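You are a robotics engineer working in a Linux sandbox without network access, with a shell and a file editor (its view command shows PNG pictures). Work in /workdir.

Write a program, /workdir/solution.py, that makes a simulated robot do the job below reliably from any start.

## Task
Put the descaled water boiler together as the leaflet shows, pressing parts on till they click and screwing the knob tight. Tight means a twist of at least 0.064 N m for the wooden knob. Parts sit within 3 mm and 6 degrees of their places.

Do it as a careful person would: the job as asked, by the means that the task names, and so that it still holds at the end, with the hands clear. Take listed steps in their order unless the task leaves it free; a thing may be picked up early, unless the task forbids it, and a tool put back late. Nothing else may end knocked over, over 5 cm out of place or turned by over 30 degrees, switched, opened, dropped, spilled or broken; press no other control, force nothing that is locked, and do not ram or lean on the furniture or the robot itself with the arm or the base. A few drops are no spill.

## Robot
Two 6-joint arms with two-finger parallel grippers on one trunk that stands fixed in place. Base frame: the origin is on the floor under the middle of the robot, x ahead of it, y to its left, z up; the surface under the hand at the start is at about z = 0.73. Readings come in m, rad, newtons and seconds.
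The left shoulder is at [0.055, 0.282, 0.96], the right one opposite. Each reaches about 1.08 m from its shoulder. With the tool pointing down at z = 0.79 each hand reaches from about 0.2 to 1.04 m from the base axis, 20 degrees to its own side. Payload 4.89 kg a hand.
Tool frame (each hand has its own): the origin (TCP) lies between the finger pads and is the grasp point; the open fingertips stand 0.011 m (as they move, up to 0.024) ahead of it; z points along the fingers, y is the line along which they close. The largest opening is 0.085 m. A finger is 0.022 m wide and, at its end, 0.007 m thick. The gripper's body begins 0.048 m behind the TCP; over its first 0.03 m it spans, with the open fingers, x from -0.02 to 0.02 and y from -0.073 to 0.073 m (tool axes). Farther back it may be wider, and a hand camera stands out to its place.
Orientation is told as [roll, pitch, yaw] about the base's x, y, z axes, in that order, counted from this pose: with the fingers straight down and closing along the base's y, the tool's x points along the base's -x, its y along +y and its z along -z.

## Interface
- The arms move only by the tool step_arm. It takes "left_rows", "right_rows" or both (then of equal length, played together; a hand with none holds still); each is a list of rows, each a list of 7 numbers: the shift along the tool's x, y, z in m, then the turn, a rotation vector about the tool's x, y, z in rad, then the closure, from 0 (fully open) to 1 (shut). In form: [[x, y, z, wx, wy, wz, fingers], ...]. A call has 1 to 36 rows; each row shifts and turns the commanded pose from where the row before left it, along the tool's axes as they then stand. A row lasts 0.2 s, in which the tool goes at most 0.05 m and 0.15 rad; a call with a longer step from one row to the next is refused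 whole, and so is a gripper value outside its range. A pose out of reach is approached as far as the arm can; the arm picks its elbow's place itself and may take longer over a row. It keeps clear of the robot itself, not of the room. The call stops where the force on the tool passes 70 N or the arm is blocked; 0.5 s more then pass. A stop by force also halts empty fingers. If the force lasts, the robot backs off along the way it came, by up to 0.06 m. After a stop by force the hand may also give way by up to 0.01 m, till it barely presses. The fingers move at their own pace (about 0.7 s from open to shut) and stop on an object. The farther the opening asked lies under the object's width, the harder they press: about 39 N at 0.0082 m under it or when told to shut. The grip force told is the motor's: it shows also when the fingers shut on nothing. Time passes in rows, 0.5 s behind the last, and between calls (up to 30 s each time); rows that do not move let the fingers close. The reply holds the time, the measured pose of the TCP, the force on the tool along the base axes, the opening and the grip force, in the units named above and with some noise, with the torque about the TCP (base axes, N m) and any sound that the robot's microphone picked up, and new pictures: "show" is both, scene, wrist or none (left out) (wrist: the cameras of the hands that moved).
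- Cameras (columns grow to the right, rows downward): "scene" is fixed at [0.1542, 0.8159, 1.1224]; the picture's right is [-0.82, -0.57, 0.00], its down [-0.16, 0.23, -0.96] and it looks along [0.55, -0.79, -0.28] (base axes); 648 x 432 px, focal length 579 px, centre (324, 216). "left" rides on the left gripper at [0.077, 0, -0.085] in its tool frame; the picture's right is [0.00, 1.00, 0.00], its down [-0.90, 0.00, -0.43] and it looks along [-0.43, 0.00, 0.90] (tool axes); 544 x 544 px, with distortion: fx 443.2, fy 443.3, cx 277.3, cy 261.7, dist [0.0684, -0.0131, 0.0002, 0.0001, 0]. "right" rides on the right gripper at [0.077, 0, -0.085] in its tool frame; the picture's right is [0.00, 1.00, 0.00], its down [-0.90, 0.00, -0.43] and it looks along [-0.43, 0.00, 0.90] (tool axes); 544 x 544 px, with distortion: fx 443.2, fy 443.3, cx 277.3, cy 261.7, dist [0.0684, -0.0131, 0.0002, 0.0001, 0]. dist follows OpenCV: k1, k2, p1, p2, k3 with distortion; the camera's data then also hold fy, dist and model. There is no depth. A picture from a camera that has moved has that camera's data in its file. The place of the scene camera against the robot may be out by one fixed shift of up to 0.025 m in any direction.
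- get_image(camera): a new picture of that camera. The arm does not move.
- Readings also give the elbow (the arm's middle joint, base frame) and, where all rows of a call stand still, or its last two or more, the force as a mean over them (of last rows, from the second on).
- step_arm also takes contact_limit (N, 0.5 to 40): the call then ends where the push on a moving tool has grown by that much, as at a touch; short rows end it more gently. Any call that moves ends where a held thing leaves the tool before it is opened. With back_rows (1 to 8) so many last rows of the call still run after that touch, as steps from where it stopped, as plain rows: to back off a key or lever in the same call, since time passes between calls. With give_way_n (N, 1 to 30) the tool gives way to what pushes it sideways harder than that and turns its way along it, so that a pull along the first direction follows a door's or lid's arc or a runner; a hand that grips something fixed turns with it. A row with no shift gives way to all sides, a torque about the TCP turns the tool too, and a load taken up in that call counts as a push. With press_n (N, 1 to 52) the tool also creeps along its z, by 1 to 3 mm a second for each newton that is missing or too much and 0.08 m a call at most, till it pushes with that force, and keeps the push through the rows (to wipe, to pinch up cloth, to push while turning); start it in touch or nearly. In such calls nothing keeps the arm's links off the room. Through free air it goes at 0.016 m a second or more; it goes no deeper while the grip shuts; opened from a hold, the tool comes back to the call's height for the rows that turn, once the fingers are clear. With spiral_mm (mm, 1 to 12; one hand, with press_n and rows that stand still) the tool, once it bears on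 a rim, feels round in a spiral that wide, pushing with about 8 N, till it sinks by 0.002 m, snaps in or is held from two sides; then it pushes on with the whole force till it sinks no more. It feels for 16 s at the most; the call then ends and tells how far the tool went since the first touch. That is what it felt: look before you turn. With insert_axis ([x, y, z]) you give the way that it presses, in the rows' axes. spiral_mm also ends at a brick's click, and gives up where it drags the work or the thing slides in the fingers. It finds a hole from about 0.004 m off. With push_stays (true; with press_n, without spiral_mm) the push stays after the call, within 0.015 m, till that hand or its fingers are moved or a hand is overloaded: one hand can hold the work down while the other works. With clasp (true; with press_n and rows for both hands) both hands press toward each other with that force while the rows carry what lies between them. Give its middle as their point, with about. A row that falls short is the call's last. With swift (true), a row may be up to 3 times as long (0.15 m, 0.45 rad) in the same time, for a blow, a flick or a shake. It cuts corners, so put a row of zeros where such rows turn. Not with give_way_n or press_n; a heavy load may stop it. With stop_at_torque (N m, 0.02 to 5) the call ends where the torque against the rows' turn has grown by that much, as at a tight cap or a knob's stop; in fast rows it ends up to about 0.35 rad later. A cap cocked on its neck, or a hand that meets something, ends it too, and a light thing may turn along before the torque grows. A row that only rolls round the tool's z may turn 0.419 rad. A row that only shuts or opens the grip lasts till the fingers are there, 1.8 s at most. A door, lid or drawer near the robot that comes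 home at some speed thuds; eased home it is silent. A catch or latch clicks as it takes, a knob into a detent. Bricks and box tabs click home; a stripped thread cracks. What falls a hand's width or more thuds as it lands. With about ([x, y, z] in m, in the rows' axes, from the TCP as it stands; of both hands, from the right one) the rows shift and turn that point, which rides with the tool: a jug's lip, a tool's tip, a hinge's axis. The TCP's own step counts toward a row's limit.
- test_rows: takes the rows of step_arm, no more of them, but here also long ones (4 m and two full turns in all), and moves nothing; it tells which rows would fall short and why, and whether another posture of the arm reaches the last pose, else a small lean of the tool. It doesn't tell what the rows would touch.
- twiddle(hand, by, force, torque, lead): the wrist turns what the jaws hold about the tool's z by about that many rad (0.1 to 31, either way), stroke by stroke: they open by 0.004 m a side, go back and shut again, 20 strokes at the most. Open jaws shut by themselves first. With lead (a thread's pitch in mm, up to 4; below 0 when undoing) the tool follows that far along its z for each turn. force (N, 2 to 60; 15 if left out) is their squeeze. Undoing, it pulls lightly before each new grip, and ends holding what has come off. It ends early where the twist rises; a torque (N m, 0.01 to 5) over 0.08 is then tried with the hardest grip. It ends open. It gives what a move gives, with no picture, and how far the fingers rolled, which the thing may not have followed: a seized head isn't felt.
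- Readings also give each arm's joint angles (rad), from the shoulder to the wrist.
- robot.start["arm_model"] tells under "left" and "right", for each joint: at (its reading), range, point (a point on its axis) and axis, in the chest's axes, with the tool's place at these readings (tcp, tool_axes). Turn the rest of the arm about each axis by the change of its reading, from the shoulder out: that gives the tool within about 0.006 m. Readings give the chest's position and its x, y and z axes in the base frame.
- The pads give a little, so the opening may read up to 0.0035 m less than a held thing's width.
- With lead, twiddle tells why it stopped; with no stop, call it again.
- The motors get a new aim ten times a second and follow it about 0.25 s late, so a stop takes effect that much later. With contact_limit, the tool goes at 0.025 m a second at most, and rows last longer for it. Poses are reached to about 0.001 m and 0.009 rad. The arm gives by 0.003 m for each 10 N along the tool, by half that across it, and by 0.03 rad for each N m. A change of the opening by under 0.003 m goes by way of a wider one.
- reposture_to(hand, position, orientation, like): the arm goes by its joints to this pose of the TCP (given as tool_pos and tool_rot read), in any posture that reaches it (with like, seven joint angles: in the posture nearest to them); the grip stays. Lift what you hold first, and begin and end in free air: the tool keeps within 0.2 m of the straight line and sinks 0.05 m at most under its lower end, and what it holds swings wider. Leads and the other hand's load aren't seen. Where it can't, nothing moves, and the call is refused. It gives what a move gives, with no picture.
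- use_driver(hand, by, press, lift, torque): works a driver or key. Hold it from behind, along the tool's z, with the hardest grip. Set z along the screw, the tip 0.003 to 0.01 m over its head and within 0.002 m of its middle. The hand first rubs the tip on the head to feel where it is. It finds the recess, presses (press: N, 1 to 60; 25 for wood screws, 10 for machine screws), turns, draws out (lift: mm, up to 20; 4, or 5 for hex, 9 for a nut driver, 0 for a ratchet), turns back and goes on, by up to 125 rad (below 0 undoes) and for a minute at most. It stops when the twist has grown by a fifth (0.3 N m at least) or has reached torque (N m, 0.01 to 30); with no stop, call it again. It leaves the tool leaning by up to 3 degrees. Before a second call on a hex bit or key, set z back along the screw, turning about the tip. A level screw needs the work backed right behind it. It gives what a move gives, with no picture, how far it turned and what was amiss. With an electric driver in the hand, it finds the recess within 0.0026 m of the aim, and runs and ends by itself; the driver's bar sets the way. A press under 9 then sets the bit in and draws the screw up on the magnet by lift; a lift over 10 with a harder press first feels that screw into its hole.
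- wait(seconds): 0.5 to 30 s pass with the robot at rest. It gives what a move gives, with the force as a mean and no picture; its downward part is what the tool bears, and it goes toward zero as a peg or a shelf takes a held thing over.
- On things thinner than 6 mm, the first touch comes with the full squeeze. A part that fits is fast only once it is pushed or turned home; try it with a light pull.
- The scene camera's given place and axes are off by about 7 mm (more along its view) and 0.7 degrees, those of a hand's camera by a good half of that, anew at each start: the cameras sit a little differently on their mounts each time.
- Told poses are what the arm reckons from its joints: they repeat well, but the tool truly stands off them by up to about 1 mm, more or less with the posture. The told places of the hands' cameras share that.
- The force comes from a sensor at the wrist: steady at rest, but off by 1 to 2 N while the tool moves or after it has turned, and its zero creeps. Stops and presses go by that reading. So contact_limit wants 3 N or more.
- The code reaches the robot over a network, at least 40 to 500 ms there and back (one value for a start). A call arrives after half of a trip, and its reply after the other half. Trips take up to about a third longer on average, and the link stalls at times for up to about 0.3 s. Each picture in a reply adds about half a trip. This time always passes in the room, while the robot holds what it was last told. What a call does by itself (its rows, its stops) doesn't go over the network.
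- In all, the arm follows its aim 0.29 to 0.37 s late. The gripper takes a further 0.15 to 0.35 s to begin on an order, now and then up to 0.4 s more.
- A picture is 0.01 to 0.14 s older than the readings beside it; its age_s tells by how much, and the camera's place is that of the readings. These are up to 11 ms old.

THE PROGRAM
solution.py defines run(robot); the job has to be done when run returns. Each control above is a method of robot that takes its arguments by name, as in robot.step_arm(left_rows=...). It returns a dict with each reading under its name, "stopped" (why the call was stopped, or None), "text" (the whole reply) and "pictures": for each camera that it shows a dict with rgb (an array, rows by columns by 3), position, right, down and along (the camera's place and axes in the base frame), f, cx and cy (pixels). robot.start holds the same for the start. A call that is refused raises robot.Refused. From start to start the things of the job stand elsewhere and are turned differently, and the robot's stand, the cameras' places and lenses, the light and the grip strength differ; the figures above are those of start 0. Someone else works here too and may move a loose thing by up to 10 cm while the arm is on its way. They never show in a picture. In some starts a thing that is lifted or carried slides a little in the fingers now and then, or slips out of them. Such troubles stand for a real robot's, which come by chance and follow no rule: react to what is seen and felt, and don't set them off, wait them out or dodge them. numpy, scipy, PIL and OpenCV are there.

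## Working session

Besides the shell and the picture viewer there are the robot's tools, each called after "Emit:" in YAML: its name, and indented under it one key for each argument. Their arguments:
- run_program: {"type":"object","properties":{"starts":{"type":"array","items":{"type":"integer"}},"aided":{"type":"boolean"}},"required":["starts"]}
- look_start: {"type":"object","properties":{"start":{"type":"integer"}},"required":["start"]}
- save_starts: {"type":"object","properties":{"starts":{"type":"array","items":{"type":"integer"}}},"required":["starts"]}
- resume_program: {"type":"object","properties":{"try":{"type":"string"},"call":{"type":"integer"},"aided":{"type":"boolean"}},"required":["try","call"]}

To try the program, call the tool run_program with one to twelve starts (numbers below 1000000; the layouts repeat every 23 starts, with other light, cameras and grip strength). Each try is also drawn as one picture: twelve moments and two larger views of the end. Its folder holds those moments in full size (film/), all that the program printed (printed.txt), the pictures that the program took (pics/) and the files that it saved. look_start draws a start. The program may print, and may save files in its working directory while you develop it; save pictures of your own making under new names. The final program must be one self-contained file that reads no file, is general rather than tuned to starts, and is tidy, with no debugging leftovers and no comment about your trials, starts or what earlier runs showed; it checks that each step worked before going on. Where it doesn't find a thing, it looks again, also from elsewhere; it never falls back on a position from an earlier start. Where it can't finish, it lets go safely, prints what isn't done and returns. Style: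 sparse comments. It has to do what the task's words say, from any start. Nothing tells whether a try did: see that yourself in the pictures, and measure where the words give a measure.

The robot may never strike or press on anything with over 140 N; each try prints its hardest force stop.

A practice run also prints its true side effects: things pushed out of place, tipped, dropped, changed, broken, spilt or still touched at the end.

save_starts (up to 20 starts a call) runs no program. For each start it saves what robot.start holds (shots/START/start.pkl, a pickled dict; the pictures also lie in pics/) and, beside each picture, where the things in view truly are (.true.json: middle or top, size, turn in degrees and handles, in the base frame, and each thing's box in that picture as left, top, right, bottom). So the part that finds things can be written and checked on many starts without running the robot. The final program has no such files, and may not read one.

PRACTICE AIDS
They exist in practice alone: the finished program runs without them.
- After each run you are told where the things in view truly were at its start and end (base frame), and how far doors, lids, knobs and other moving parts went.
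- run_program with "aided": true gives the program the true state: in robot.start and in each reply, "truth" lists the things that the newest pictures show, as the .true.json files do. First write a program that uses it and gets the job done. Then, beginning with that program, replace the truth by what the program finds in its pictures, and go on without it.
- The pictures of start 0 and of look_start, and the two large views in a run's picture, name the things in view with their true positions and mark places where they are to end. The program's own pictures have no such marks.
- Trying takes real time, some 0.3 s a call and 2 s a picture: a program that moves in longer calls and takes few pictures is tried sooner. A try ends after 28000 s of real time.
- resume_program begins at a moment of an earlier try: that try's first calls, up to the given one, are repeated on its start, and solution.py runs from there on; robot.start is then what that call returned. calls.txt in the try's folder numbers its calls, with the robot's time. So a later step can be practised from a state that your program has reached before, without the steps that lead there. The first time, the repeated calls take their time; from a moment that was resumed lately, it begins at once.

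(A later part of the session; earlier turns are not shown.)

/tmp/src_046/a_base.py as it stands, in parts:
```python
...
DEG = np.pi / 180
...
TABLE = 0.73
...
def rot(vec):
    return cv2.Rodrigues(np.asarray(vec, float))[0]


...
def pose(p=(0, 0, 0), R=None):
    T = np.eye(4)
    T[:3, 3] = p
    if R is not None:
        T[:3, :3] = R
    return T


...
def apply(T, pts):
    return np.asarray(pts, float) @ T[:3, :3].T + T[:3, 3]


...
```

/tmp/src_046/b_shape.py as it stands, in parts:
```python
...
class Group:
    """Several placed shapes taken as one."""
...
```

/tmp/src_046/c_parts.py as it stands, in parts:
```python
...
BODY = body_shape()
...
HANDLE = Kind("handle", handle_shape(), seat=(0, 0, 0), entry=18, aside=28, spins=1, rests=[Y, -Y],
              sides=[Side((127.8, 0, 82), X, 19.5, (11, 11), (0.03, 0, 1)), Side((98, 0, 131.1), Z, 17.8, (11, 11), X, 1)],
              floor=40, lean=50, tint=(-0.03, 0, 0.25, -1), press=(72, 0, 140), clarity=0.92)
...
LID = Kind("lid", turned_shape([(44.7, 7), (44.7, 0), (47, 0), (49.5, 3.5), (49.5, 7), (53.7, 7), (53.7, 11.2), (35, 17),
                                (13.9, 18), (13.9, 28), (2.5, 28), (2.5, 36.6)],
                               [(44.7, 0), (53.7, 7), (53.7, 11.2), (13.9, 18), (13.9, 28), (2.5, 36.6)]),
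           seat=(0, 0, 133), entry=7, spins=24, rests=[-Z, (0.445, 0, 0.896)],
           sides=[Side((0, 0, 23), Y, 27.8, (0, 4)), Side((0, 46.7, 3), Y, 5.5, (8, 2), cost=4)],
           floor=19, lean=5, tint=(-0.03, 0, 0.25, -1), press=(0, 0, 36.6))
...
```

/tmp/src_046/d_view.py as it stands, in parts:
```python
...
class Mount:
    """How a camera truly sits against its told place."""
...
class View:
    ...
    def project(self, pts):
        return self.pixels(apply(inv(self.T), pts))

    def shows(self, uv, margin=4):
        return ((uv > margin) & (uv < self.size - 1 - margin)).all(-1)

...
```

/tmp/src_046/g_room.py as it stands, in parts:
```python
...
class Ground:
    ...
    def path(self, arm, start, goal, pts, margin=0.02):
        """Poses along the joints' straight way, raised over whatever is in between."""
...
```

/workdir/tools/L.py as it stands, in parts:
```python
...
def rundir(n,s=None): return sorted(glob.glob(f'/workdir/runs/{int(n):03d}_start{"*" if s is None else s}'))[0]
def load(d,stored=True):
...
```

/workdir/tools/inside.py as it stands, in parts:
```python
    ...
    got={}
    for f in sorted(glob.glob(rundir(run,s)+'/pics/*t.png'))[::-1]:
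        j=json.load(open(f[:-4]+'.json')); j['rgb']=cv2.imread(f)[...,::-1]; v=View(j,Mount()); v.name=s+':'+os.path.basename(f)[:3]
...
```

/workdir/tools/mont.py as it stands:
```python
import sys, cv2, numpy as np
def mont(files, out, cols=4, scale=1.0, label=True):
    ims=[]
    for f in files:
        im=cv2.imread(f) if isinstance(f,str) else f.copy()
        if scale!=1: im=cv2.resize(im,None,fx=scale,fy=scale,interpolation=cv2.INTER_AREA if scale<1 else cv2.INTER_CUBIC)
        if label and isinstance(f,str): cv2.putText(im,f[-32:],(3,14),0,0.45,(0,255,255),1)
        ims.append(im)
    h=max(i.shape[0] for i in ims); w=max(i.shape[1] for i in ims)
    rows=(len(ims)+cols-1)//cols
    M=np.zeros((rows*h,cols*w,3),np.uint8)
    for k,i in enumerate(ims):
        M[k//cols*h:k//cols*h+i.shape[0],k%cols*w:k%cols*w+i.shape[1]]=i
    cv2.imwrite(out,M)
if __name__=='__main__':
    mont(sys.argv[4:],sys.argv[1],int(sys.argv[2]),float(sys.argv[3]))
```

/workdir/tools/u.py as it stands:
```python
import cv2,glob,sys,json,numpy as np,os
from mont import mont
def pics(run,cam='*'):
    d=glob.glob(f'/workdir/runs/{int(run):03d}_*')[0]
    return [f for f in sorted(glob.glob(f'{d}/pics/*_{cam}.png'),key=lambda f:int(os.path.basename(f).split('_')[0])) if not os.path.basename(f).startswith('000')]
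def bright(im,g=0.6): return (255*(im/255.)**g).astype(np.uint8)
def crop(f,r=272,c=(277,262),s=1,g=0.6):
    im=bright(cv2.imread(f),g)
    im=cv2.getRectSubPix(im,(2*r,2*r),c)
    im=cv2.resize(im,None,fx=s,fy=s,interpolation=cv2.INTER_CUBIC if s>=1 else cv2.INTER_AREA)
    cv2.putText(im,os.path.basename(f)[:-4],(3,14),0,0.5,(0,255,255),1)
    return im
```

Emit:
run_program:
  starts: [197,201,202,203,204,205,206,207,208,209,210]

```text
start 197: the program ran to its end; ended at 658 s after 236 calls; force stops 0; side effects: none; picture: runs/046_start197/film.png
truly, at the start (base frame, m): water boiler body middle [0.74, -0.018, 0.8], turned -135.0 degrees; scale filter middle [0.563, 0.406, 0.739], turned -56.0 degrees; steam tube middle [0.618, 0.174, 0.789], turned -89.0 degrees; water boiler handle middle [0.689, -0.245, 0.75], turned -90.0 degrees; switch cover middle [0.803, -0.254, 0.747], turned 20.0 degrees; lamp lens middle [0.585, -0.224, 0.748], turned -140.0 degrees; water boiler lid middle [0.74, 0.35, 0.756], turned 105.0 degrees; wooden knob middle [0.721, 0.21, 0.749], turned 117.0 degrees; boiler handle board middle [0.704, -0.297, 0.738], turned -90.0 degrees; boiler lid board middle [0.688, 0.265, 0.744], turned -89.0 degrees; cup middle [0.964, -0.167, 0.767], turned -86.0 degrees; saucer middle [0.963, -0.15, 0.741], turned -90.0 degrees
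truly, at the end (base frame, m): water boiler body middle [0.741, -0.017, 0.8], turned -143.0 degrees; water boiler handle middle [0.662, -0.077, 0.807], turned -143.0 degrees; switch cover middle [0.657, -0.08, 0.872], turned 37.0 degrees; lamp lens middle [0.681, -0.062, 0.872], turned -103.0 degrees; water boiler lid middle [0.742, -0.016, 0.882], turned 82.0 degrees; wooden knob middle [0.742, -0.016, 0.903], turned 99.0 degrees
truly, parts that move: kettle lid turns from 0 (shut) to 82 (open) degrees: -0 at the start, -0 to -0 on the way, -0 at the end

start 201: the program ran to its end; ended at 815 s after 284 calls; force stops 0; side effects: none; picture: runs/046_start201/film.png
truly, at the start (base frame, m): water boiler body middle [0.701, -0.029, 0.8], turned 78.0 degrees; scale filter middle [0.655, 0.118, 0.742], turned 23.0 degrees; steam tube middle [0.571, 0.174, 0.789], turned -95.0 degrees; water boiler handle middle [0.659, -0.242, 0.75], turned -91.0 degrees; switch cover middle [0.775, -0.217, 0.747], turned -1.0 degrees; lamp lens middle [0.511, -0.236, 0.74], turned 38.0 degrees; water boiler lid middle [0.739, 0.347, 0.756], turned 2.0 degrees; wooden knob middle [0.689, 0.183, 0.749], turned -150.0 degrees; boiler lid board middle [0.648, 0.258, 0.744], turned -95.0 degrees; boiler handle board middle [0.674, -0.294, 0.738], turned -91.0 degrees
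truly, at the end (base frame, m): water boiler body middle [0.609, -0.039, 0.8], turned 10.0 degrees; water boiler handle middle [0.705, -0.022, 0.807], turned 10.0 degrees; switch cover middle [0.711, -0.021, 0.872], turned 10.0 degrees; lamp lens middle [0.682, -0.026, 0.872], turned 49.0 degrees; water boiler lid middle [0.607, -0.04, 0.882], turned -48.0 degrees; wooden knob middle [0.607, -0.04, 0.903], turned 178.0 degrees
truly, parts that move: kettle lid turns from 0 (shut) to 82 (open) degrees: -0 at the start, -0 to -0 on the way, -0 at the end

start 202: the program ran to its end; ended at 678 s after 226 calls; force stops 0; side effects: none; picture: runs/046_start202/film.png
truly, at the start (base frame, m): water boiler body middle [0.654, 0.026, 0.8], turned -114.0 degrees; scale filter middle [0.528, 0.446, 0.739], turned -24.0 degrees; steam tube middle [0.597, 0.203, 0.789], turned -91.0 degrees; water boiler handle middle [0.639, -0.2, 0.75], turned -86.0 degrees; switch cover middle [0.623, -0.353, 0.747], turned -121.0 degrees; lamp lens middle [0.628, -0.282, 0.748], turned 31.0 degrees; water boiler lid middle [0.718, 0.273, 0.756], turned 25.0 degrees; wooden knob middle [0.539, 0.291, 0.749], turned -141.0 degrees; boiler lid board middle [0.668, 0.292, 0.744], turned -91.0 degrees; boiler handle board middle [0.658, -0.25, 0.738], turned -86.0 degrees
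truly, at the end (base frame, m): water boiler body middle [0.656, 0.025, 0.8], turned -115.0 degrees; water boiler handle middle [0.613, -0.064, 0.807], turned -115.0 degrees; switch cover middle [0.611, -0.069, 0.872], turned -115.0 degrees; lamp lens middle [0.624, -0.042, 0.872], turned 95.0 degrees; water boiler lid middle [0.656, 0.027, 0.882], turned 0.0 degrees; wooden knob middle [0.656, 0.027, 0.903], turned -163.0 degrees
truly, parts that move: kettle lid turns from 0 (shut) to 82 (open) degrees: -0 at the start, -0 to -0 on the way, -0 at the end

start 203: the program ran to its end; ended at 823 s after 264 calls; force stops 0; side effects: none; picture: runs/046_start203/film.png
truly, at the start (base frame, m): water boiler body middle [0.764, 0.099, 0.8], turned -99.0 degrees; scale filter middle [0.699, 0.307, 0.742], turned 138.0 degrees; steam tube middle [0.634, 0.302, 0.789], turned -92.0 degrees; water boiler handle middle [0.688, -0.113, 0.75], turned -94.0 degrees; switch cover middle [0.797, -0.253, 0.747], turned -37.0 degrees; lamp lens middle [0.613, -0.201, 0.748], turned 68.0 degrees; water boiler lid middle [0.833, 0.284, 0.756], turned 95.0 degrees; wooden knob middle [0.679, 0.268, 0.749], turned 80.0 degrees; boiler lid board middle [0.708, 0.389, 0.744], turned -92.0 degrees; boiler handle board middle [0.7, -0.166, 0.738], turned -94.0 degrees
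truly, at the end (base frame, m): water boiler body middle [0.764, 0.1, 0.8], turned -99.0 degrees; water boiler handle middle [0.748, 0.003, 0.807], turned -99.0 degrees; switch cover middle [0.747, -0.003, 0.872], turned -99.0 degrees; lamp lens middle [0.752, 0.026, 0.872], turned 157.0 degrees; water boiler lid middle [0.764, 0.101, 0.882], turned 86.0 degrees; wooden knob middle [0.764, 0.101, 0.903], turned 74.0 degrees
truly, parts that move: kettle lid turns from 0 (shut) to 82 (open) degrees: -0 at the start, -0 to -0 on the way, -0 at the end; kettle switch turns from 0 (shut) to 14 (open) degrees: 0 at the start, 0 to 0 on the way, 0 at the end

start 204: the program ran to its end; ended at 751 s after 262 calls; force stops 0; side effects: none; picture: runs/046_start204/film.png
truly, at the start (base frame, m): water boiler body middle [0.724, 0.026, 0.8], turned -91.0 degrees; scale filter middle [0.773, 0.247, 0.742], turned -58.0 degrees; steam tube middle [0.643, 0.181, 0.789], turned -90.0 degrees; water boiler handle middle [0.688, -0.206, 0.75], turned -88.0 degrees; switch cover middle [0.872, -0.344, 0.743], turned -172.0 degrees; lamp lens middle [0.578, -0.168, 0.748], turned -90.0 degrees; water boiler lid middle [0.852, 0.371, 0.756], turned -106.0 degrees; wooden knob middle [0.768, 0.163, 0.749], turned -124.0 degrees; boiler handle board middle [0.705, -0.258, 0.738], turned -88.0 degrees; boiler lid board middle [0.712, 0.271, 0.744], turned -90.0 degrees
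truly, at the end (base frame, m): water boiler body middle [0.724, 0.026, 0.8], turned -94.0 degrees; water boiler handle middle [0.716, -0.072, 0.807], turned -94.0 degrees; switch cover middle [0.716, -0.078, 0.872], turned -94.0 degrees; lamp lens middle [0.718, -0.048, 0.872], turned -20.0 degrees; water boiler lid middle [0.724, 0.028, 0.882], turned -141.0 degrees; wooden knob middle [0.724, 0.028, 0.903], turned -167.0 degrees
truly, parts that move: kettle lid turns from 0 (shut) to 82 (open) degrees: -0 at the start, -0 to -0 on the way, -0 at the end; kettle switch turns from 0 (shut) to 14 (open) degrees: 0 at the start, 0 to 0 on the way, 0 at the end
trying again: the handle has moved

start 205: the program ran to its end; ended at 789 s after 241 calls; force stops 0; side effects: none; picture: runs/046_start205/film.png
truly, at the start (base frame, m): water boiler body middle [0.812, 0.144, 0.8], turned -80.0 degrees; scale filter middle [0.812, 0.306, 0.742], turned 62.0 degrees; steam tube middle [0.69, 0.317, 0.789], turned -91.0 degrees; water boiler handle middle [0.748, -0.077, 0.75], turned -84.0 degrees; switch cover middle [0.797, -0.23, 0.747], turned 76.0 degrees; lamp lens middle [0.779, -0.192, 0.748], turned -4.0 degrees; water boiler lid middle [0.867, 0.521, 0.756], turned 102.0 degrees; wooden knob middle [0.712, 0.459, 0.749], turned -141.0 degrees; boiler handle board middle [0.769, -0.127, 0.738], turned -84.0 degrees
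truly, at the end (base frame, m): water boiler body middle [0.72, 0.145, 0.8], turned -88.0 degrees; water boiler handle middle [0.724, 0.047, 0.807], turned -87.0 degrees; switch cover middle [0.724, 0.041, 0.872], turned 92.0 degrees; lamp lens middle [0.723, 0.071, 0.872], turned 87.0 degrees; water boiler lid middle [0.72, 0.147, 0.882], turned 29.0 degrees; wooden knob middle [0.72, 0.147, 0.903], turned 168.0 degrees
truly, parts that move: kettle lid turns from 0 (shut) to 82 (open) degrees: -0 at the start, -0 to -0 on the way, -0 at the end

start 206: the program ran to its end; ended at 876 s after 311 calls; force stops 0; side effects: none; picture: runs/046_start206/film.png
truly, at the start (base frame, m): water boiler body middle [0.741, 0.011, 0.8], turned 169.0 degrees; scale filter middle [0.755, 0.126, 0.742], turned 169.0 degrees; steam tube middle [0.639, 0.171, 0.789], turned -91.0 degrees; water boiler handle middle [0.708, -0.24, 0.75], turned -96.0 degrees; switch cover middle [0.723, -0.461, 0.738], turned -7.0 degrees; lamp lens middle [0.579, -0.386, 0.748], turned 66.0 degrees; water boiler lid middle [0.852, 0.283, 0.756], turned 18.0 degrees; wooden knob middle [0.87, 0.127, 0.745], turned 99.0 degrees; boiler handle board middle [0.718, -0.293, 0.738], turned -96.0 degrees; boiler lid board middle [0.71, 0.259, 0.744], turned -91.0 degrees
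truly, at the end (base frame, m): water boiler body middle [0.712, -0.019, 0.8], turned -133.0 degrees; water boiler handle middle [0.646, -0.092, 0.807], turned -131.0 degrees; water boiler lid middle [0.713, -0.018, 0.882], turned 5.0 degrees; wooden knob middle [0.713, -0.018, 0.903], turned 27.0 degrees
truly, parts that move: kettle lid turns from 0 (shut) to 82 (open) degrees: -0 at the start, -0 to -0 on the way, -0 at the end

start 207: the program ran to its end; ended at 755 s after 257 calls; force stops 0; side effects: none; picture: runs/046_start207/film.png
truly, at the start (base frame, m): water boiler body middle [0.633, 0.011, 0.8], turned -88.0 degrees; scale filter middle [0.487, 0.128, 0.742], turned 81.0 degrees; steam tube middle [0.522, 0.21, 0.789], turned -91.0 degrees; water boiler handle middle [0.577, -0.187, 0.75], turned -91.0 degrees; switch cover middle [0.617, -0.373, 0.747], turned 101.0 degrees; lamp lens middle [0.693, -0.347, 0.748], turned -142.0 degrees; water boiler lid middle [0.689, 0.342, 0.756], turned -67.0 degrees; wooden knob middle [0.57, 0.35, 0.749], turned -152.0 degrees; boiler lid board middle [0.594, 0.298, 0.744], turned -91.0 degrees; boiler handle board middle [0.591, -0.239, 0.738], turned -91.0 degrees; silver sachet middle [0.837, 0.048, 0.733]; cup middle [0.864, -0.117, 0.767], turned -86.0 degrees
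truly, at the end (base frame, m): water boiler body middle [0.633, 0.011, 0.8], turned -100.0 degrees; water boiler handle middle [0.616, -0.086, 0.807], turned -100.0 degrees; switch cover middle [0.615, -0.092, 0.872], turned 80.0 degrees; lamp lens middle [0.62, -0.062, 0.872], turned -62.0 degrees; water boiler lid middle [0.633, 0.013, 0.882], turned -107.0 degrees; wooden knob middle [0.633, 0.013, 0.903], turned 170.0 degrees
truly, parts that move: kettle switch turns from 0 (shut) to 14 (open) degrees: 0 at the start, 0 to 0 on the way, 0 at the end; kettle lid turns from 0 (shut) to 82 (open) degrees: -0 at the start, -0 to -0 on the way, -0 at the end
trying again: the switch cover has moved

start 208: the program ran to its end; ended at 622 s after 212 calls; force stops 0; side effects: none; picture: runs/046_start208/film.png
truly, at the start (base frame, m): water boiler body middle [0.654, 0.031, 0.8], turned -94.0 degrees; scale filter middle [0.6, 0.22, 0.742], turned 104.0 degrees; steam tube middle [0.533, 0.206, 0.789], turned -89.0 degrees; water boiler handle middle [0.587, -0.19, 0.75], turned -89.0 degrees; switch cover middle [0.477, -0.376, 0.747], turned 77.0 degrees; lamp lens middle [0.692, -0.214, 0.748], turned -58.0 degrees; water boiler lid middle [0.701, 0.371, 0.756], turned -99.0 degrees; wooden knob middle [0.569, 0.352, 0.749], turned 146.0 degrees; boiler lid board middle [0.602, 0.297, 0.744], turned -89.0 degrees; boiler handle board middle [0.604, -0.242, 0.738], turned -89.0 degrees; kettle lid middle [0.99, -0.306, 0.924], turned to -0.0 degrees (shut 0.0, open 82.0); cup middle [0.864, -0.117, 0.767], turned -86.0 degrees; saucer middle [0.863, -0.1, 0.741], turned -90.0 degrees
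truly, at the end (base frame, m): water boiler body middle [0.654, 0.032, 0.8], turned -98.0 degrees; water boiler handle middle [0.64, -0.066, 0.807], turned -98.0 degrees; switch cover middle [0.639, -0.072, 0.872], turned 82.0 degrees; lamp lens middle [0.643, -0.042, 0.872], turned 23.0 degrees; water boiler lid middle [0.654, 0.033, 0.882], turned -152.0 degrees; wooden knob middle [0.654, 0.033, 0.903], turned 116.0 degrees
truly, parts that move: kettle lid turns from 0 (shut) to 82 (open) degrees: -0 at the start, -0 to -0 on the way, -0 at the end; kettle switch turns from 0 (shut) to 14 (open) degrees: 0 at the start, 0 to 0 on the way, 0 at the end

start 209: the program ran to its end; ended at 809 s after 295 calls; force stops 0; side effects: none; picture: runs/046_start209/film.png
truly, at the start (base frame, m): water boiler body middle [0.743, 0.103, 0.8], turned 87.0 degrees; scale filter middle [0.631, 0.52, 0.737], turned 135.0 degrees; steam tube middle [0.63, 0.278, 0.789], turned -80.0 degrees; water boiler handle middle [0.65, -0.104, 0.75], turned -89.0 degrees; switch cover middle [0.777, -0.109, 0.747], turned 48.0 degrees; lamp lens middle [0.798, -0.27, 0.748], turned -3.0 degrees; water boiler lid middle [0.795, 0.453, 0.756], turned 26.0 degrees; wooden knob middle [0.691, 0.341, 0.749], turned -58.0 degrees; boiler lid board middle [0.683, 0.379, 0.744], turned -80.0 degrees; boiler handle board middle [0.666, -0.155, 0.738], turned -89.0 degrees; cup middle [0.914, -0.017, 0.767], turned -86.0 degrees; saucer middle [0.913, 0.0, 0.741], turned -90.0 degrees; kettle lid middle [1.04, -0.206, 0.924], turned to -0.0 degrees (shut 0.0, open 82.0)
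truly, at the end (base frame, m): water boiler body middle [0.696, 0.108, 0.8], turned -161.0 degrees; water boiler handle middle [0.603, 0.077, 0.807], turned -162.0 degrees; switch cover middle [0.597, 0.075, 0.872], turned -162.0 degrees; lamp lens middle [0.626, 0.084, 0.872], turned -105.0 degrees; water boiler lid middle [0.698, 0.109, 0.882], turned 0.0 degrees; wooden knob middle [0.698, 0.109, 0.903], turned -65.0 degrees
truly, parts that move: kettle lid turns from 0 (shut) to 82 (open) degrees: -0 at the start, -0 to -0 on the way, -0 at the end; kettle switch turns from 0 (shut) to 14 (open) degrees: 0 at the start, 0 to 0 on the way, 0 at the end
trying again: the handle slipped out of the fingers
trying again: the fingers missed the lamp lens

start 210: the program ran to its end; ended at 944 s after 313 calls; force stops 0; side effects: none; picture: runs/046_start210/film.png
truly, at the start (base frame, m): water boiler body middle [0.738, 0.115, 0.8], turned -111.0 degrees; scale filter middle [0.638, 0.252, 0.739], turned 52.0 degrees; steam tube middle [0.66, 0.314, 0.789], turned -99.0 degrees; water boiler handle middle [0.71, -0.103, 0.75], turned -93.0 degrees; switch cover middle [0.557, -0.177, 0.738], turned 79.0 degrees; lamp lens middle [0.618, -0.235, 0.748], turned 144.0 degrees; water boiler lid middle [0.765, 0.3, 0.756], turned 50.0 degrees; wooden knob middle [0.686, 0.45, 0.749], turned 29.0 degrees; boiler handle board middle [0.723, -0.156, 0.738], turned -93.0 degrees; boiler lid board middle [0.743, 0.391, 0.744], turned -99.0 degrees
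truly, at the end (base frame, m): water boiler body middle [0.739, 0.115, 0.8], turned -115.0 degrees; water boiler handle middle [0.698, 0.026, 0.807], turned -114.0 degrees; switch cover middle [0.695, 0.02, 0.872], turned -115.0 degrees; lamp lens middle [0.708, 0.047, 0.872], turned -151.0 degrees; water boiler lid middle [0.739, 0.117, 0.882], turned 25.0 degrees; wooden knob middle [0.739, 0.117, 0.903], turned -27.0 degrees
truly, parts that move: kettle switch turns from 0 (shut) to 14 (open) degrees: 0 at the start, 0 to 0 on the way, 0 at the end; kettle lid turns from 0 (shut) to 82 (open) degrees: -0 at the start, -0 to -0 on the way, -0 at the end
trying again: the switch cover slipped out of the fingers
```

```bash
cd /workdir && ./py tools/inside.py 46 197:0.742,-0.016,-143 201:0.607,-0.04,10 202:0.656,0.027,-115 203:0.764,0.101,-99 204:0.724,0.028,-94 205:0.72,0.147,-88 206:0.713,-0.018,-133 207:0.633,0.013,-100 208:0.654,0.033,-98 209:0.698,0.109,-161 210:0.739,0.117,-115; cat > /tmp/t8.py <<'E'
from L import *
body=pose((0.713,-0.018,TABLE),rot(Z*-132*DEG)); whole=Group([(BODY,pose())]+[(k.shape,k.seat) for k in (HANDLE,LID)]); ims=[]
for f in sorted(glob.glob(rundir(46,206)+'/pics/*t.png'))[::-1][:22]:
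    j=json.load(open(f[:-4]+'.json')); j['rgb']=cv2.imread(f)[...,::-1]; v=View(j,Mount()); v.name=os.path.basename(f)[:3]
    if v.shows(v.project(apply(body,(0.09,0,0.14))),5) and len(ims)<8:
        im=cv2.resize(bright(cv2.imread(f),0.6),(380,380)); cv2.putText(im,v.name,(3,14),0,0.5,(0,255,255),1); ims.append(im)
print(len(ims))
while len(ims)%4: ims.append(0*ims[0])
cv2.imwrite('v/a.png',np.vstack([np.hstack(ims[i:i+4]) for i in range(0,len(ims),4)]))
E
./py /tmp/t8.py; ls runs/046_start206/pics | tail -2
```

```text
197:198 scale filter 0.67 top off mm [ 0.1 -0.2  0.4] turn 0.4
197:198 steam tube 0.66 top off mm [-0.1  0.1  0.1] turn 0.2
201:201 scale filter 0.46 top off mm [-0.1  0.8 -2.3] turn 1.2
201:201 steam tube 0.8 top off mm [ 0.4  0.4 -1.4] turn 0.5
202:167 scale filter 0.58 top off mm [ 0.1 -0.2  0.3] turn 0.3
202:167 steam tube 0.63 top off mm [0.2 1.2 0.4] turn 1.1
203:230 scale filter 0.52 top off mm [-0.1 -2.3  3. ] turn 2.8
203:230 steam tube 0.55 top off mm [-0.2 -1.3  3.2] turn 1.0
204:232 scale filter 0.55 top off mm [0.1 0.2 0.8] turn 0.5
204:232 steam tube 0.61 top off mm [0.1 1.4 0.6] turn 1.2
205:157 scale filter 0.78 top off mm [ 0.4 -0.1  3.4] turn 0.3
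205:157 steam tube 0.73 top off mm [-0.4 -0.5  2.9] turn 0.7
206:228 scale filter 0.5 top off mm [ 0.5 -0.7 -0.3] turn 1.4
206:228 steam tube 0.62 top off mm [-0.8 -4.4 -0.9] turn 3.8
207:213 scale filter 0.53 top off mm [ 0.6 -0.3 -2.7] turn 1.2
207:196 steam tube 0.72 top off mm [0.2 0.1 0.7] turn 0.1
208:129 scale filter 0.51 top off mm [-2.6 -1.5  6.5] turn 1.9
208:129 steam tube 0.54 top off mm [-3.4 -0.5 -1.9] turn 2.3
209:268 scale filter 0.46 top off mm [-0.8 -0.5  4. ] turn 1.8
209:185 steam tube 0.64 top off mm [ 2.5 -2.6  0.7] turn 2.8
210:262 scale filter 0.66 top off mm [ 0.  -0.4  0.5] turn 0.3
210:262 steam tube 0.71 top off mm [-0.3 -0.1  0.7] turn 0.3
8
342_right.json
342_right.png
```

View /workdir/v/a.png

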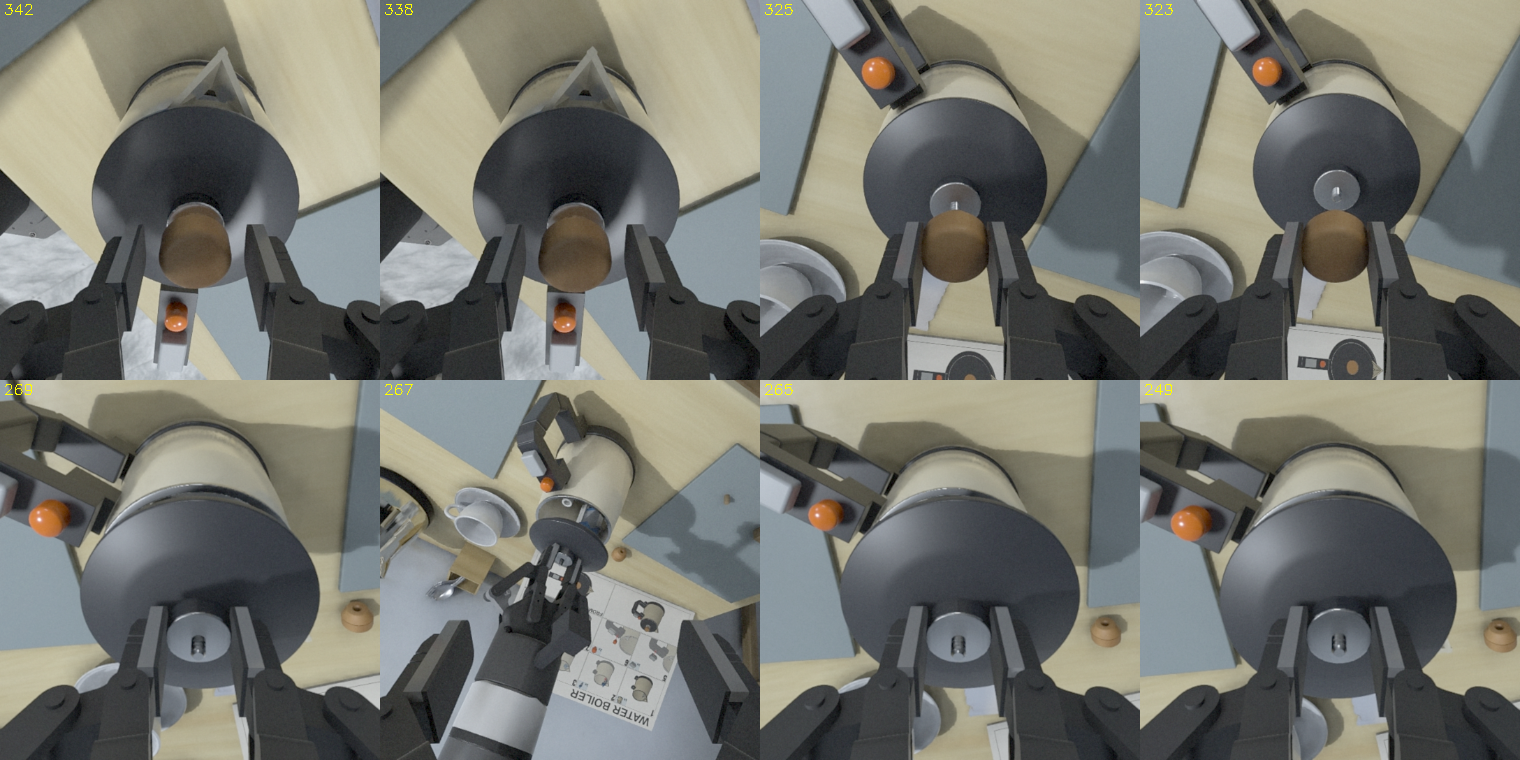

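View /workdir/v/in.png

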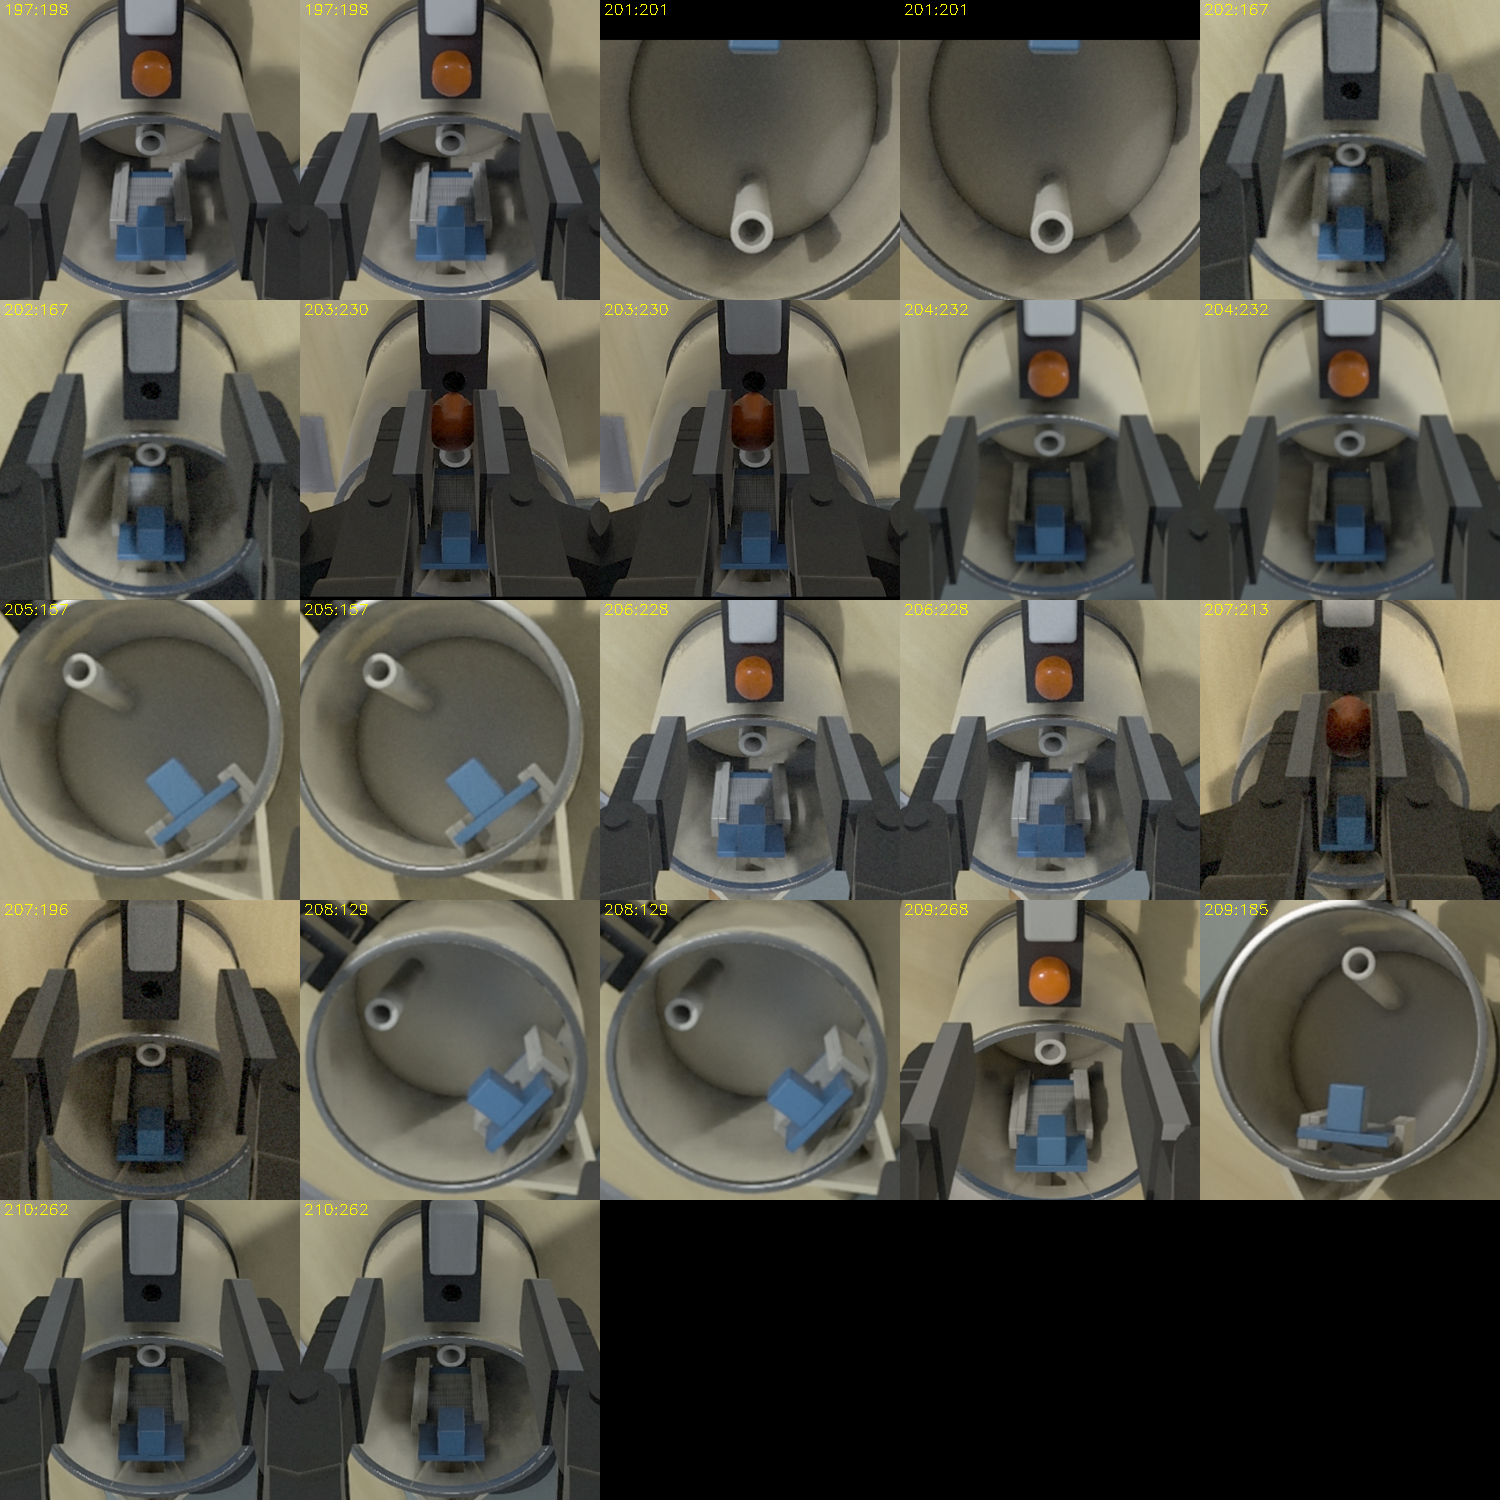

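View /workdir/runs/046_start206/film.png

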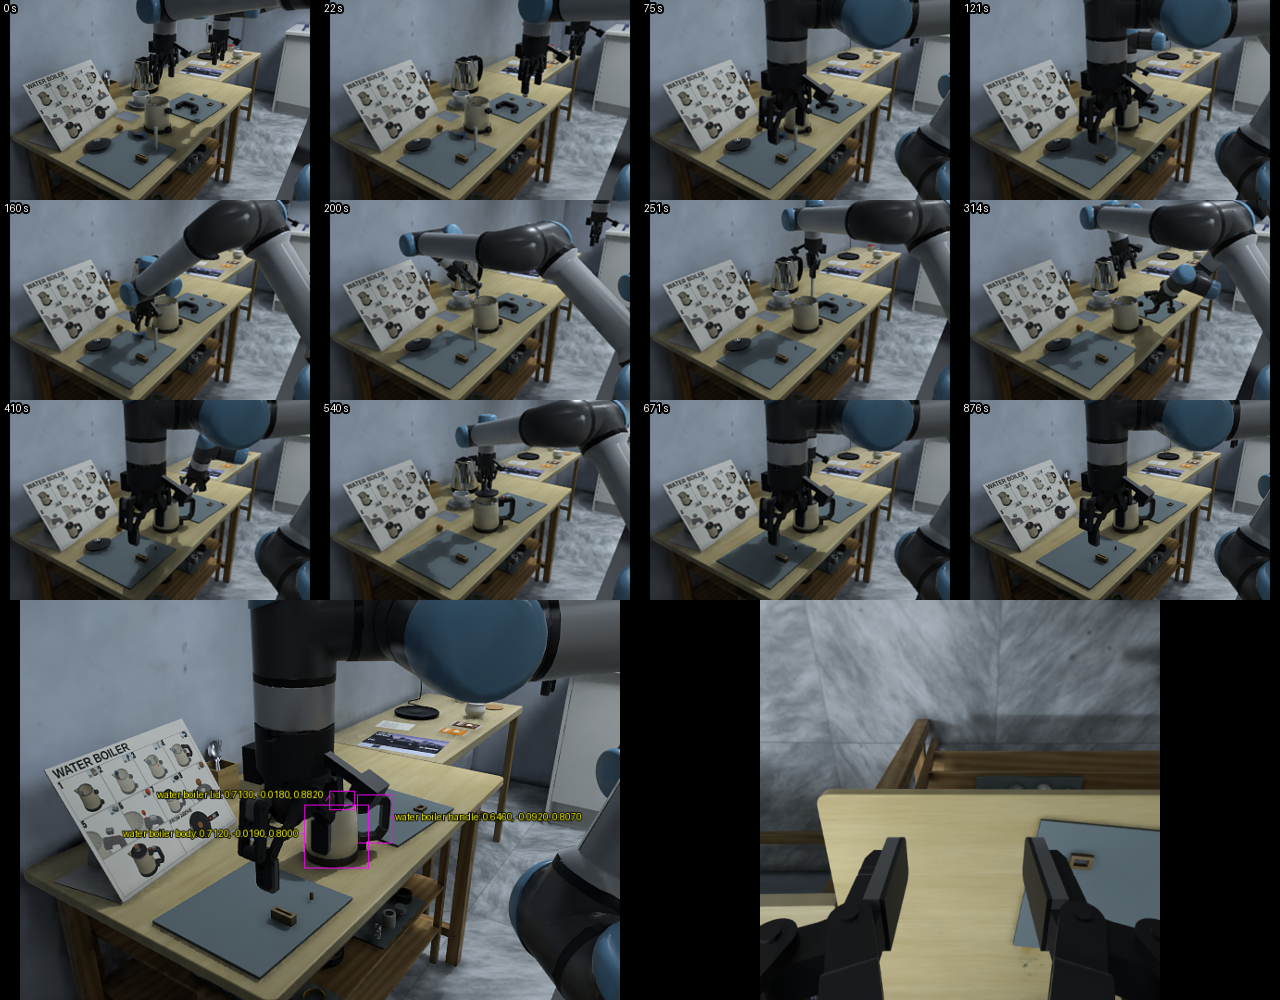

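```bash
cd /workdir && cmp solution.py /tmp/final_046.py && echo "solution is the tested file"; for sp in 206:267 208:129 209:268; do s=${sp%:*}; p=${sp#*:}; n=$(ls runs/046_start$s/pics | grep png | grep -v "^000" | grep -n "^$p" | cut -d: -f1); echo $s $(grep get_image runs/046_start$s/calls.txt | sed -n ${n}p); done; tail -n 3 runs/046_*/printed.txt
```

```text
solution is the tested file
206 229 547.2 s get_image
208 105 246.8 s get_image
209 232 540.9 s get_image
==> runs/046_start197/printed.txt <==

==> runs/046_start201/printed.txt <==

==> runs/046_start202/printed.txt <==

==> runs/046_start203/printed.txt <==

==> runs/046_start204/printed.txt <==
trying again: the handle has moved

==> runs/046_start205/printed.txt <==

==> runs/046_start206/printed.txt <==

==> runs/046_start207/printed.txt <==
trying again: the switch cover has moved

==> runs/046_start208/printed.txt <==

==> runs/046_start209/printed.txt <==
trying again: the handle slipped out of the fingers
trying again: the fingers missed the lamp lens

==> runs/046_start210/printed.txt <==
trying again: the switch cover slipped out of the fingers
```

```bash
cd /workdir && cp solution.py final_046.py.bak && cat > solution.py <<'E'
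def run(robot):
    seen = {}
    for c in ("left", "right"):
        seen.update({t["name"]: t for t in robot.get_image(camera=c)["truth"]})
    for n in ("water boiler body", "scale filter", "steam tube", "water boiler handle", "switch cover", "lamp lens"):
        print(n, {k: v for k, v in seen.get(n, {}).items() if k in ("centre", "tilt", "yaw")})
E
```

```text
(no output)
```

Emit:
resume_program:
  try: "046_start206"
  call: 229
  aided: true

```text
start 206: the program ran to its end; ended at 548 s after 2 calls; force stops 0; side effects: kt lid is still touched; picture: runs/047_start206/film.png
truly, at the start (base frame, m): water boiler body middle [0.741, 0.011, 0.8], turned 169.0 degrees; scale filter middle [0.755, 0.126, 0.742], turned 169.0 degrees; steam tube middle [0.639, 0.171, 0.789], turned -91.0 degrees; water boiler handle middle [0.708, -0.24, 0.75], turned -96.0 degrees; switch cover middle [0.723, -0.461, 0.738], turned -7.0 degrees; lamp lens middle [0.579, -0.386, 0.748], turned 66.0 degrees; water boiler lid middle [0.852, 0.283, 0.756], turned 18.0 degrees; wooden knob middle [0.87, 0.127, 0.745], turned 99.0 degrees; boiler handle board middle [0.718, -0.293, 0.738], turned -96.0 degrees; boiler lid board middle [0.71, 0.259, 0.744], turned -91.0 degrees
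truly, at the end (base frame, m): water boiler body middle [0.712, -0.019, 0.8], turned -132.0 degrees; scale filter middle [0.733, 0.005, 0.825], turned -132.0 degrees; steam tube middle [0.693, -0.041, 0.805], turned 154.0 degrees; water boiler handle middle [0.647, -0.094, 0.807], turned -130.0 degrees; switch cover middle [0.643, -0.098, 0.872], turned 49.0 degrees; lamp lens middle [0.662, -0.075, 0.872], turned 130.0 degrees; water boiler lid middle [0.709, -0.015, 0.918], turned 8.0 degrees; wooden knob middle [0.87, 0.127, 0.745], turned 99.0 degrees; silver sachet middle [0.937, -0.002, 0.733]; cup middle [0.964, -0.167, 0.767], turned -86.0 degrees; boiler lid board middle [0.71, 0.259, 0.744], turned -91.0 degrees; boiler handle board middle [0.718, -0.293, 0.738], turned -96.0 degrees; saucer middle [0.963, -0.15, 0.741], turned -90.0 degrees; water boiler leaflet middle [1.074, 0.2, 0.863], turned -81.0 degrees
truly, parts that move: kettle lid turns from 0 (shut) to 82 (open) degrees: -0 at the start, -0 to -0 on the way, -0 at the end
water boiler body {'centre': [0.712, -0.019, 0.8], 'yaw': -132.0, 'tilt': 0}
scale filter {'centre': [0.733, 0.005, 0.825], 'yaw': -132.0, 'tilt': 1}
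steam tube {'centre': [0.693, -0.041, 0.805], 'yaw': 154.0, 'tilt': 0}
water boiler handle {'centre': [0.647, -0.094, 0.807], 'yaw': -130.0, 'tilt': 0}
switch cover {'centre': [0.643, -0.098, 0.872], 'yaw': 49.0, 'tilt': 0}
lamp lens {'centre': [0.662, -0.075, 0.872], 'yaw': 130.0, 'tilt': 0}
```

Emit:
resume_program:
  try: "046_start208"
  call: 105
  aided: true

```text
start 208: the program ran to its end; ended at 247 s after 2 calls; force stops 0; side effects: kt handle is still touched; picture: runs/048_start208/film.png
truly, at the start (base frame, m): water boiler body middle [0.654, 0.031, 0.8], turned -94.0 degrees; scale filter middle [0.6, 0.22, 0.742], turned 104.0 degrees; steam tube middle [0.533, 0.206, 0.789], turned -89.0 degrees; water boiler handle middle [0.587, -0.19, 0.75], turned -89.0 degrees; switch cover middle [0.477, -0.376, 0.747], turned 77.0 degrees; lamp lens middle [0.692, -0.214, 0.748], turned -58.0 degrees; water boiler lid middle [0.701, 0.371, 0.756], turned -99.0 degrees; wooden knob middle [0.569, 0.352, 0.749], turned 146.0 degrees; boiler lid board middle [0.602, 0.297, 0.744], turned -89.0 degrees; boiler handle board middle [0.604, -0.242, 0.738], turned -89.0 degrees; kettle lid middle [0.99, -0.306, 0.924], turned to -0.0 degrees (shut 0.0, open 82.0); cup middle [0.864, -0.117, 0.767], turned -86.0 degrees; saucer middle [0.863, -0.1, 0.741], turned -90.0 degrees
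truly, at the end (base frame, m): water boiler body middle [0.654, 0.031, 0.8], turned -94.0 degrees; scale filter middle [0.656, 0.063, 0.825], turned -94.0 degrees; steam tube middle [0.652, 0.003, 0.805], turned -167.0 degrees; water boiler handle middle [0.646, -0.066, 0.837], turned -94.0 degrees; switch cover middle [0.477, -0.376, 0.747], turned 77.0 degrees; lamp lens middle [0.692, -0.214, 0.748], turned -58.0 degrees; water boiler lid middle [0.701, 0.371, 0.756], turned -99.0 degrees; wooden knob middle [0.569, 0.352, 0.749], turned 146.0 degrees; boiler handle board middle [0.604, -0.242, 0.738], turned -89.0 degrees; cup middle [0.864, -0.117, 0.767], turned -86.0 degrees; saucer middle [0.863, -0.1, 0.741], turned -90.0 degrees; silver sachet middle [0.883, 0.021, 0.734]; serving board middle [0.665, 0.013, 0.55], turned -90.0 degrees; boiler lid board middle [0.602, 0.297, 0.744], turned -89.0 degrees; kettle lid middle [0.99, -0.306, 0.924], turned to -0.0 degrees (shut 0.0, open 82.0); electric kettle middle [0.985, -0.34, 0.831], turned -99.0 degrees
truly, parts that move: kettle lid turns from 0 (shut) to 82 (open) degrees: -0 at the start, -0 to -0 on the way, -0 at the end
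water boiler body {'centre': [0.654, 0.031, 0.8], 'yaw': -94.0, 'tilt': 0}
scale filter {'centre': [0.656, 0.063, 0.825], 'yaw': -94.0, 'tilt': 0}
steam tube {'centre': [0.652, 0.003, 0.805], 'yaw': -167.0, 'tilt': 0}
water boiler handle {'centre': [0.646, -0.066, 0.837], 'yaw': -94.0, 'tilt': 0}
switch cover {'centre': [0.477, -0.376, 0.747], 'yaw': 77.0, 'tilt': 0}
lamp lens {'centre': [0.692, -0.214, 0.748], 'yaw': -58.0, 'tilt': 0}
```

Emit:
resume_program:
  try: "046_start209"
  call: 232
  aided: true

```text
start 209: the program ran to its end; ended at 541 s after 2 calls; force stops 0; side effects: none; picture: runs/049_start209/film.png
truly, at the start (base frame, m): water boiler body middle [0.743, 0.103, 0.8], turned 87.0 degrees; scale filter middle [0.631, 0.52, 0.737], turned 135.0 degrees; steam tube middle [0.63, 0.278, 0.789], turned -80.0 degrees; water boiler handle middle [0.65, -0.104, 0.75], turned -89.0 degrees; switch cover middle [0.777, -0.109, 0.747], turned 48.0 degrees; lamp lens middle [0.798, -0.27, 0.748], turned -3.0 degrees; water boiler lid middle [0.795, 0.453, 0.756], turned 26.0 degrees; wooden knob middle [0.691, 0.341, 0.749], turned -58.0 degrees; boiler lid board middle [0.683, 0.379, 0.744], turned -80.0 degrees; boiler handle board middle [0.666, -0.155, 0.738], turned -89.0 degrees; cup middle [0.914, -0.017, 0.767], turned -86.0 degrees; saucer middle [0.913, 0.0, 0.741], turned -90.0 degrees; kettle lid middle [1.04, -0.206, 0.924], turned to -0.0 degrees (shut 0.0, open 82.0)
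truly, at the end (base frame, m): water boiler body middle [0.697, 0.109, 0.8], turned -153.0 degrees; scale filter middle [0.725, 0.124, 0.825], turned -153.0 degrees; steam tube middle [0.672, 0.096, 0.805], turned -34.0 degrees; water boiler handle middle [0.609, 0.064, 0.807], turned -153.0 degrees; switch cover middle [0.604, 0.061, 0.872], turned -153.0 degrees; lamp lens middle [0.631, 0.074, 0.874], turned -96.0 degrees; water boiler lid middle [0.795, 0.453, 0.756], turned 26.0 degrees; wooden knob middle [0.691, 0.341, 0.749], turned -58.0 degrees; boiler handle board middle [0.666, -0.155, 0.738], turned -89.0 degrees; silver sachet middle [0.887, 0.148, 0.733]; cup middle [0.914, -0.017, 0.767], turned -86.0 degrees; saucer middle [0.913, 0.0, 0.741], turned -90.0 degrees; boiler lid board middle [0.683, 0.379, 0.744], turned -80.0 degrees
truly, parts that move: kettle lid turns from 0 (shut) to 82 (open) degrees: -0 at the start, -0 to -0 on the way, -0 at the end
water boiler body {'centre': [0.697, 0.109, 0.8], 'yaw': -153.0, 'tilt': 0}
scale filter {'centre': [0.725, 0.124, 0.825], 'yaw': -153.0, 'tilt': 1}
steam tube {'centre': [0.672, 0.096, 0.805], 'yaw': -34.0, 'tilt': 0}
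water boiler handle {'centre': [0.609, 0.064, 0.807], 'yaw': -153.0, 'tilt': 0}
switch cover {'centre': [0.604, 0.061, 0.872], 'yaw': -153.0, 'tilt': 0}
lamp lens {'centre': [0.631, 0.074, 0.874], 'yaw': -96.0, 'tilt': 0}
```

```bash
cd /workdir && cp final_046.py.bak solution.py && cmp solution.py runs/046_start210/solution.py && echo restored
```

```text
restored
```

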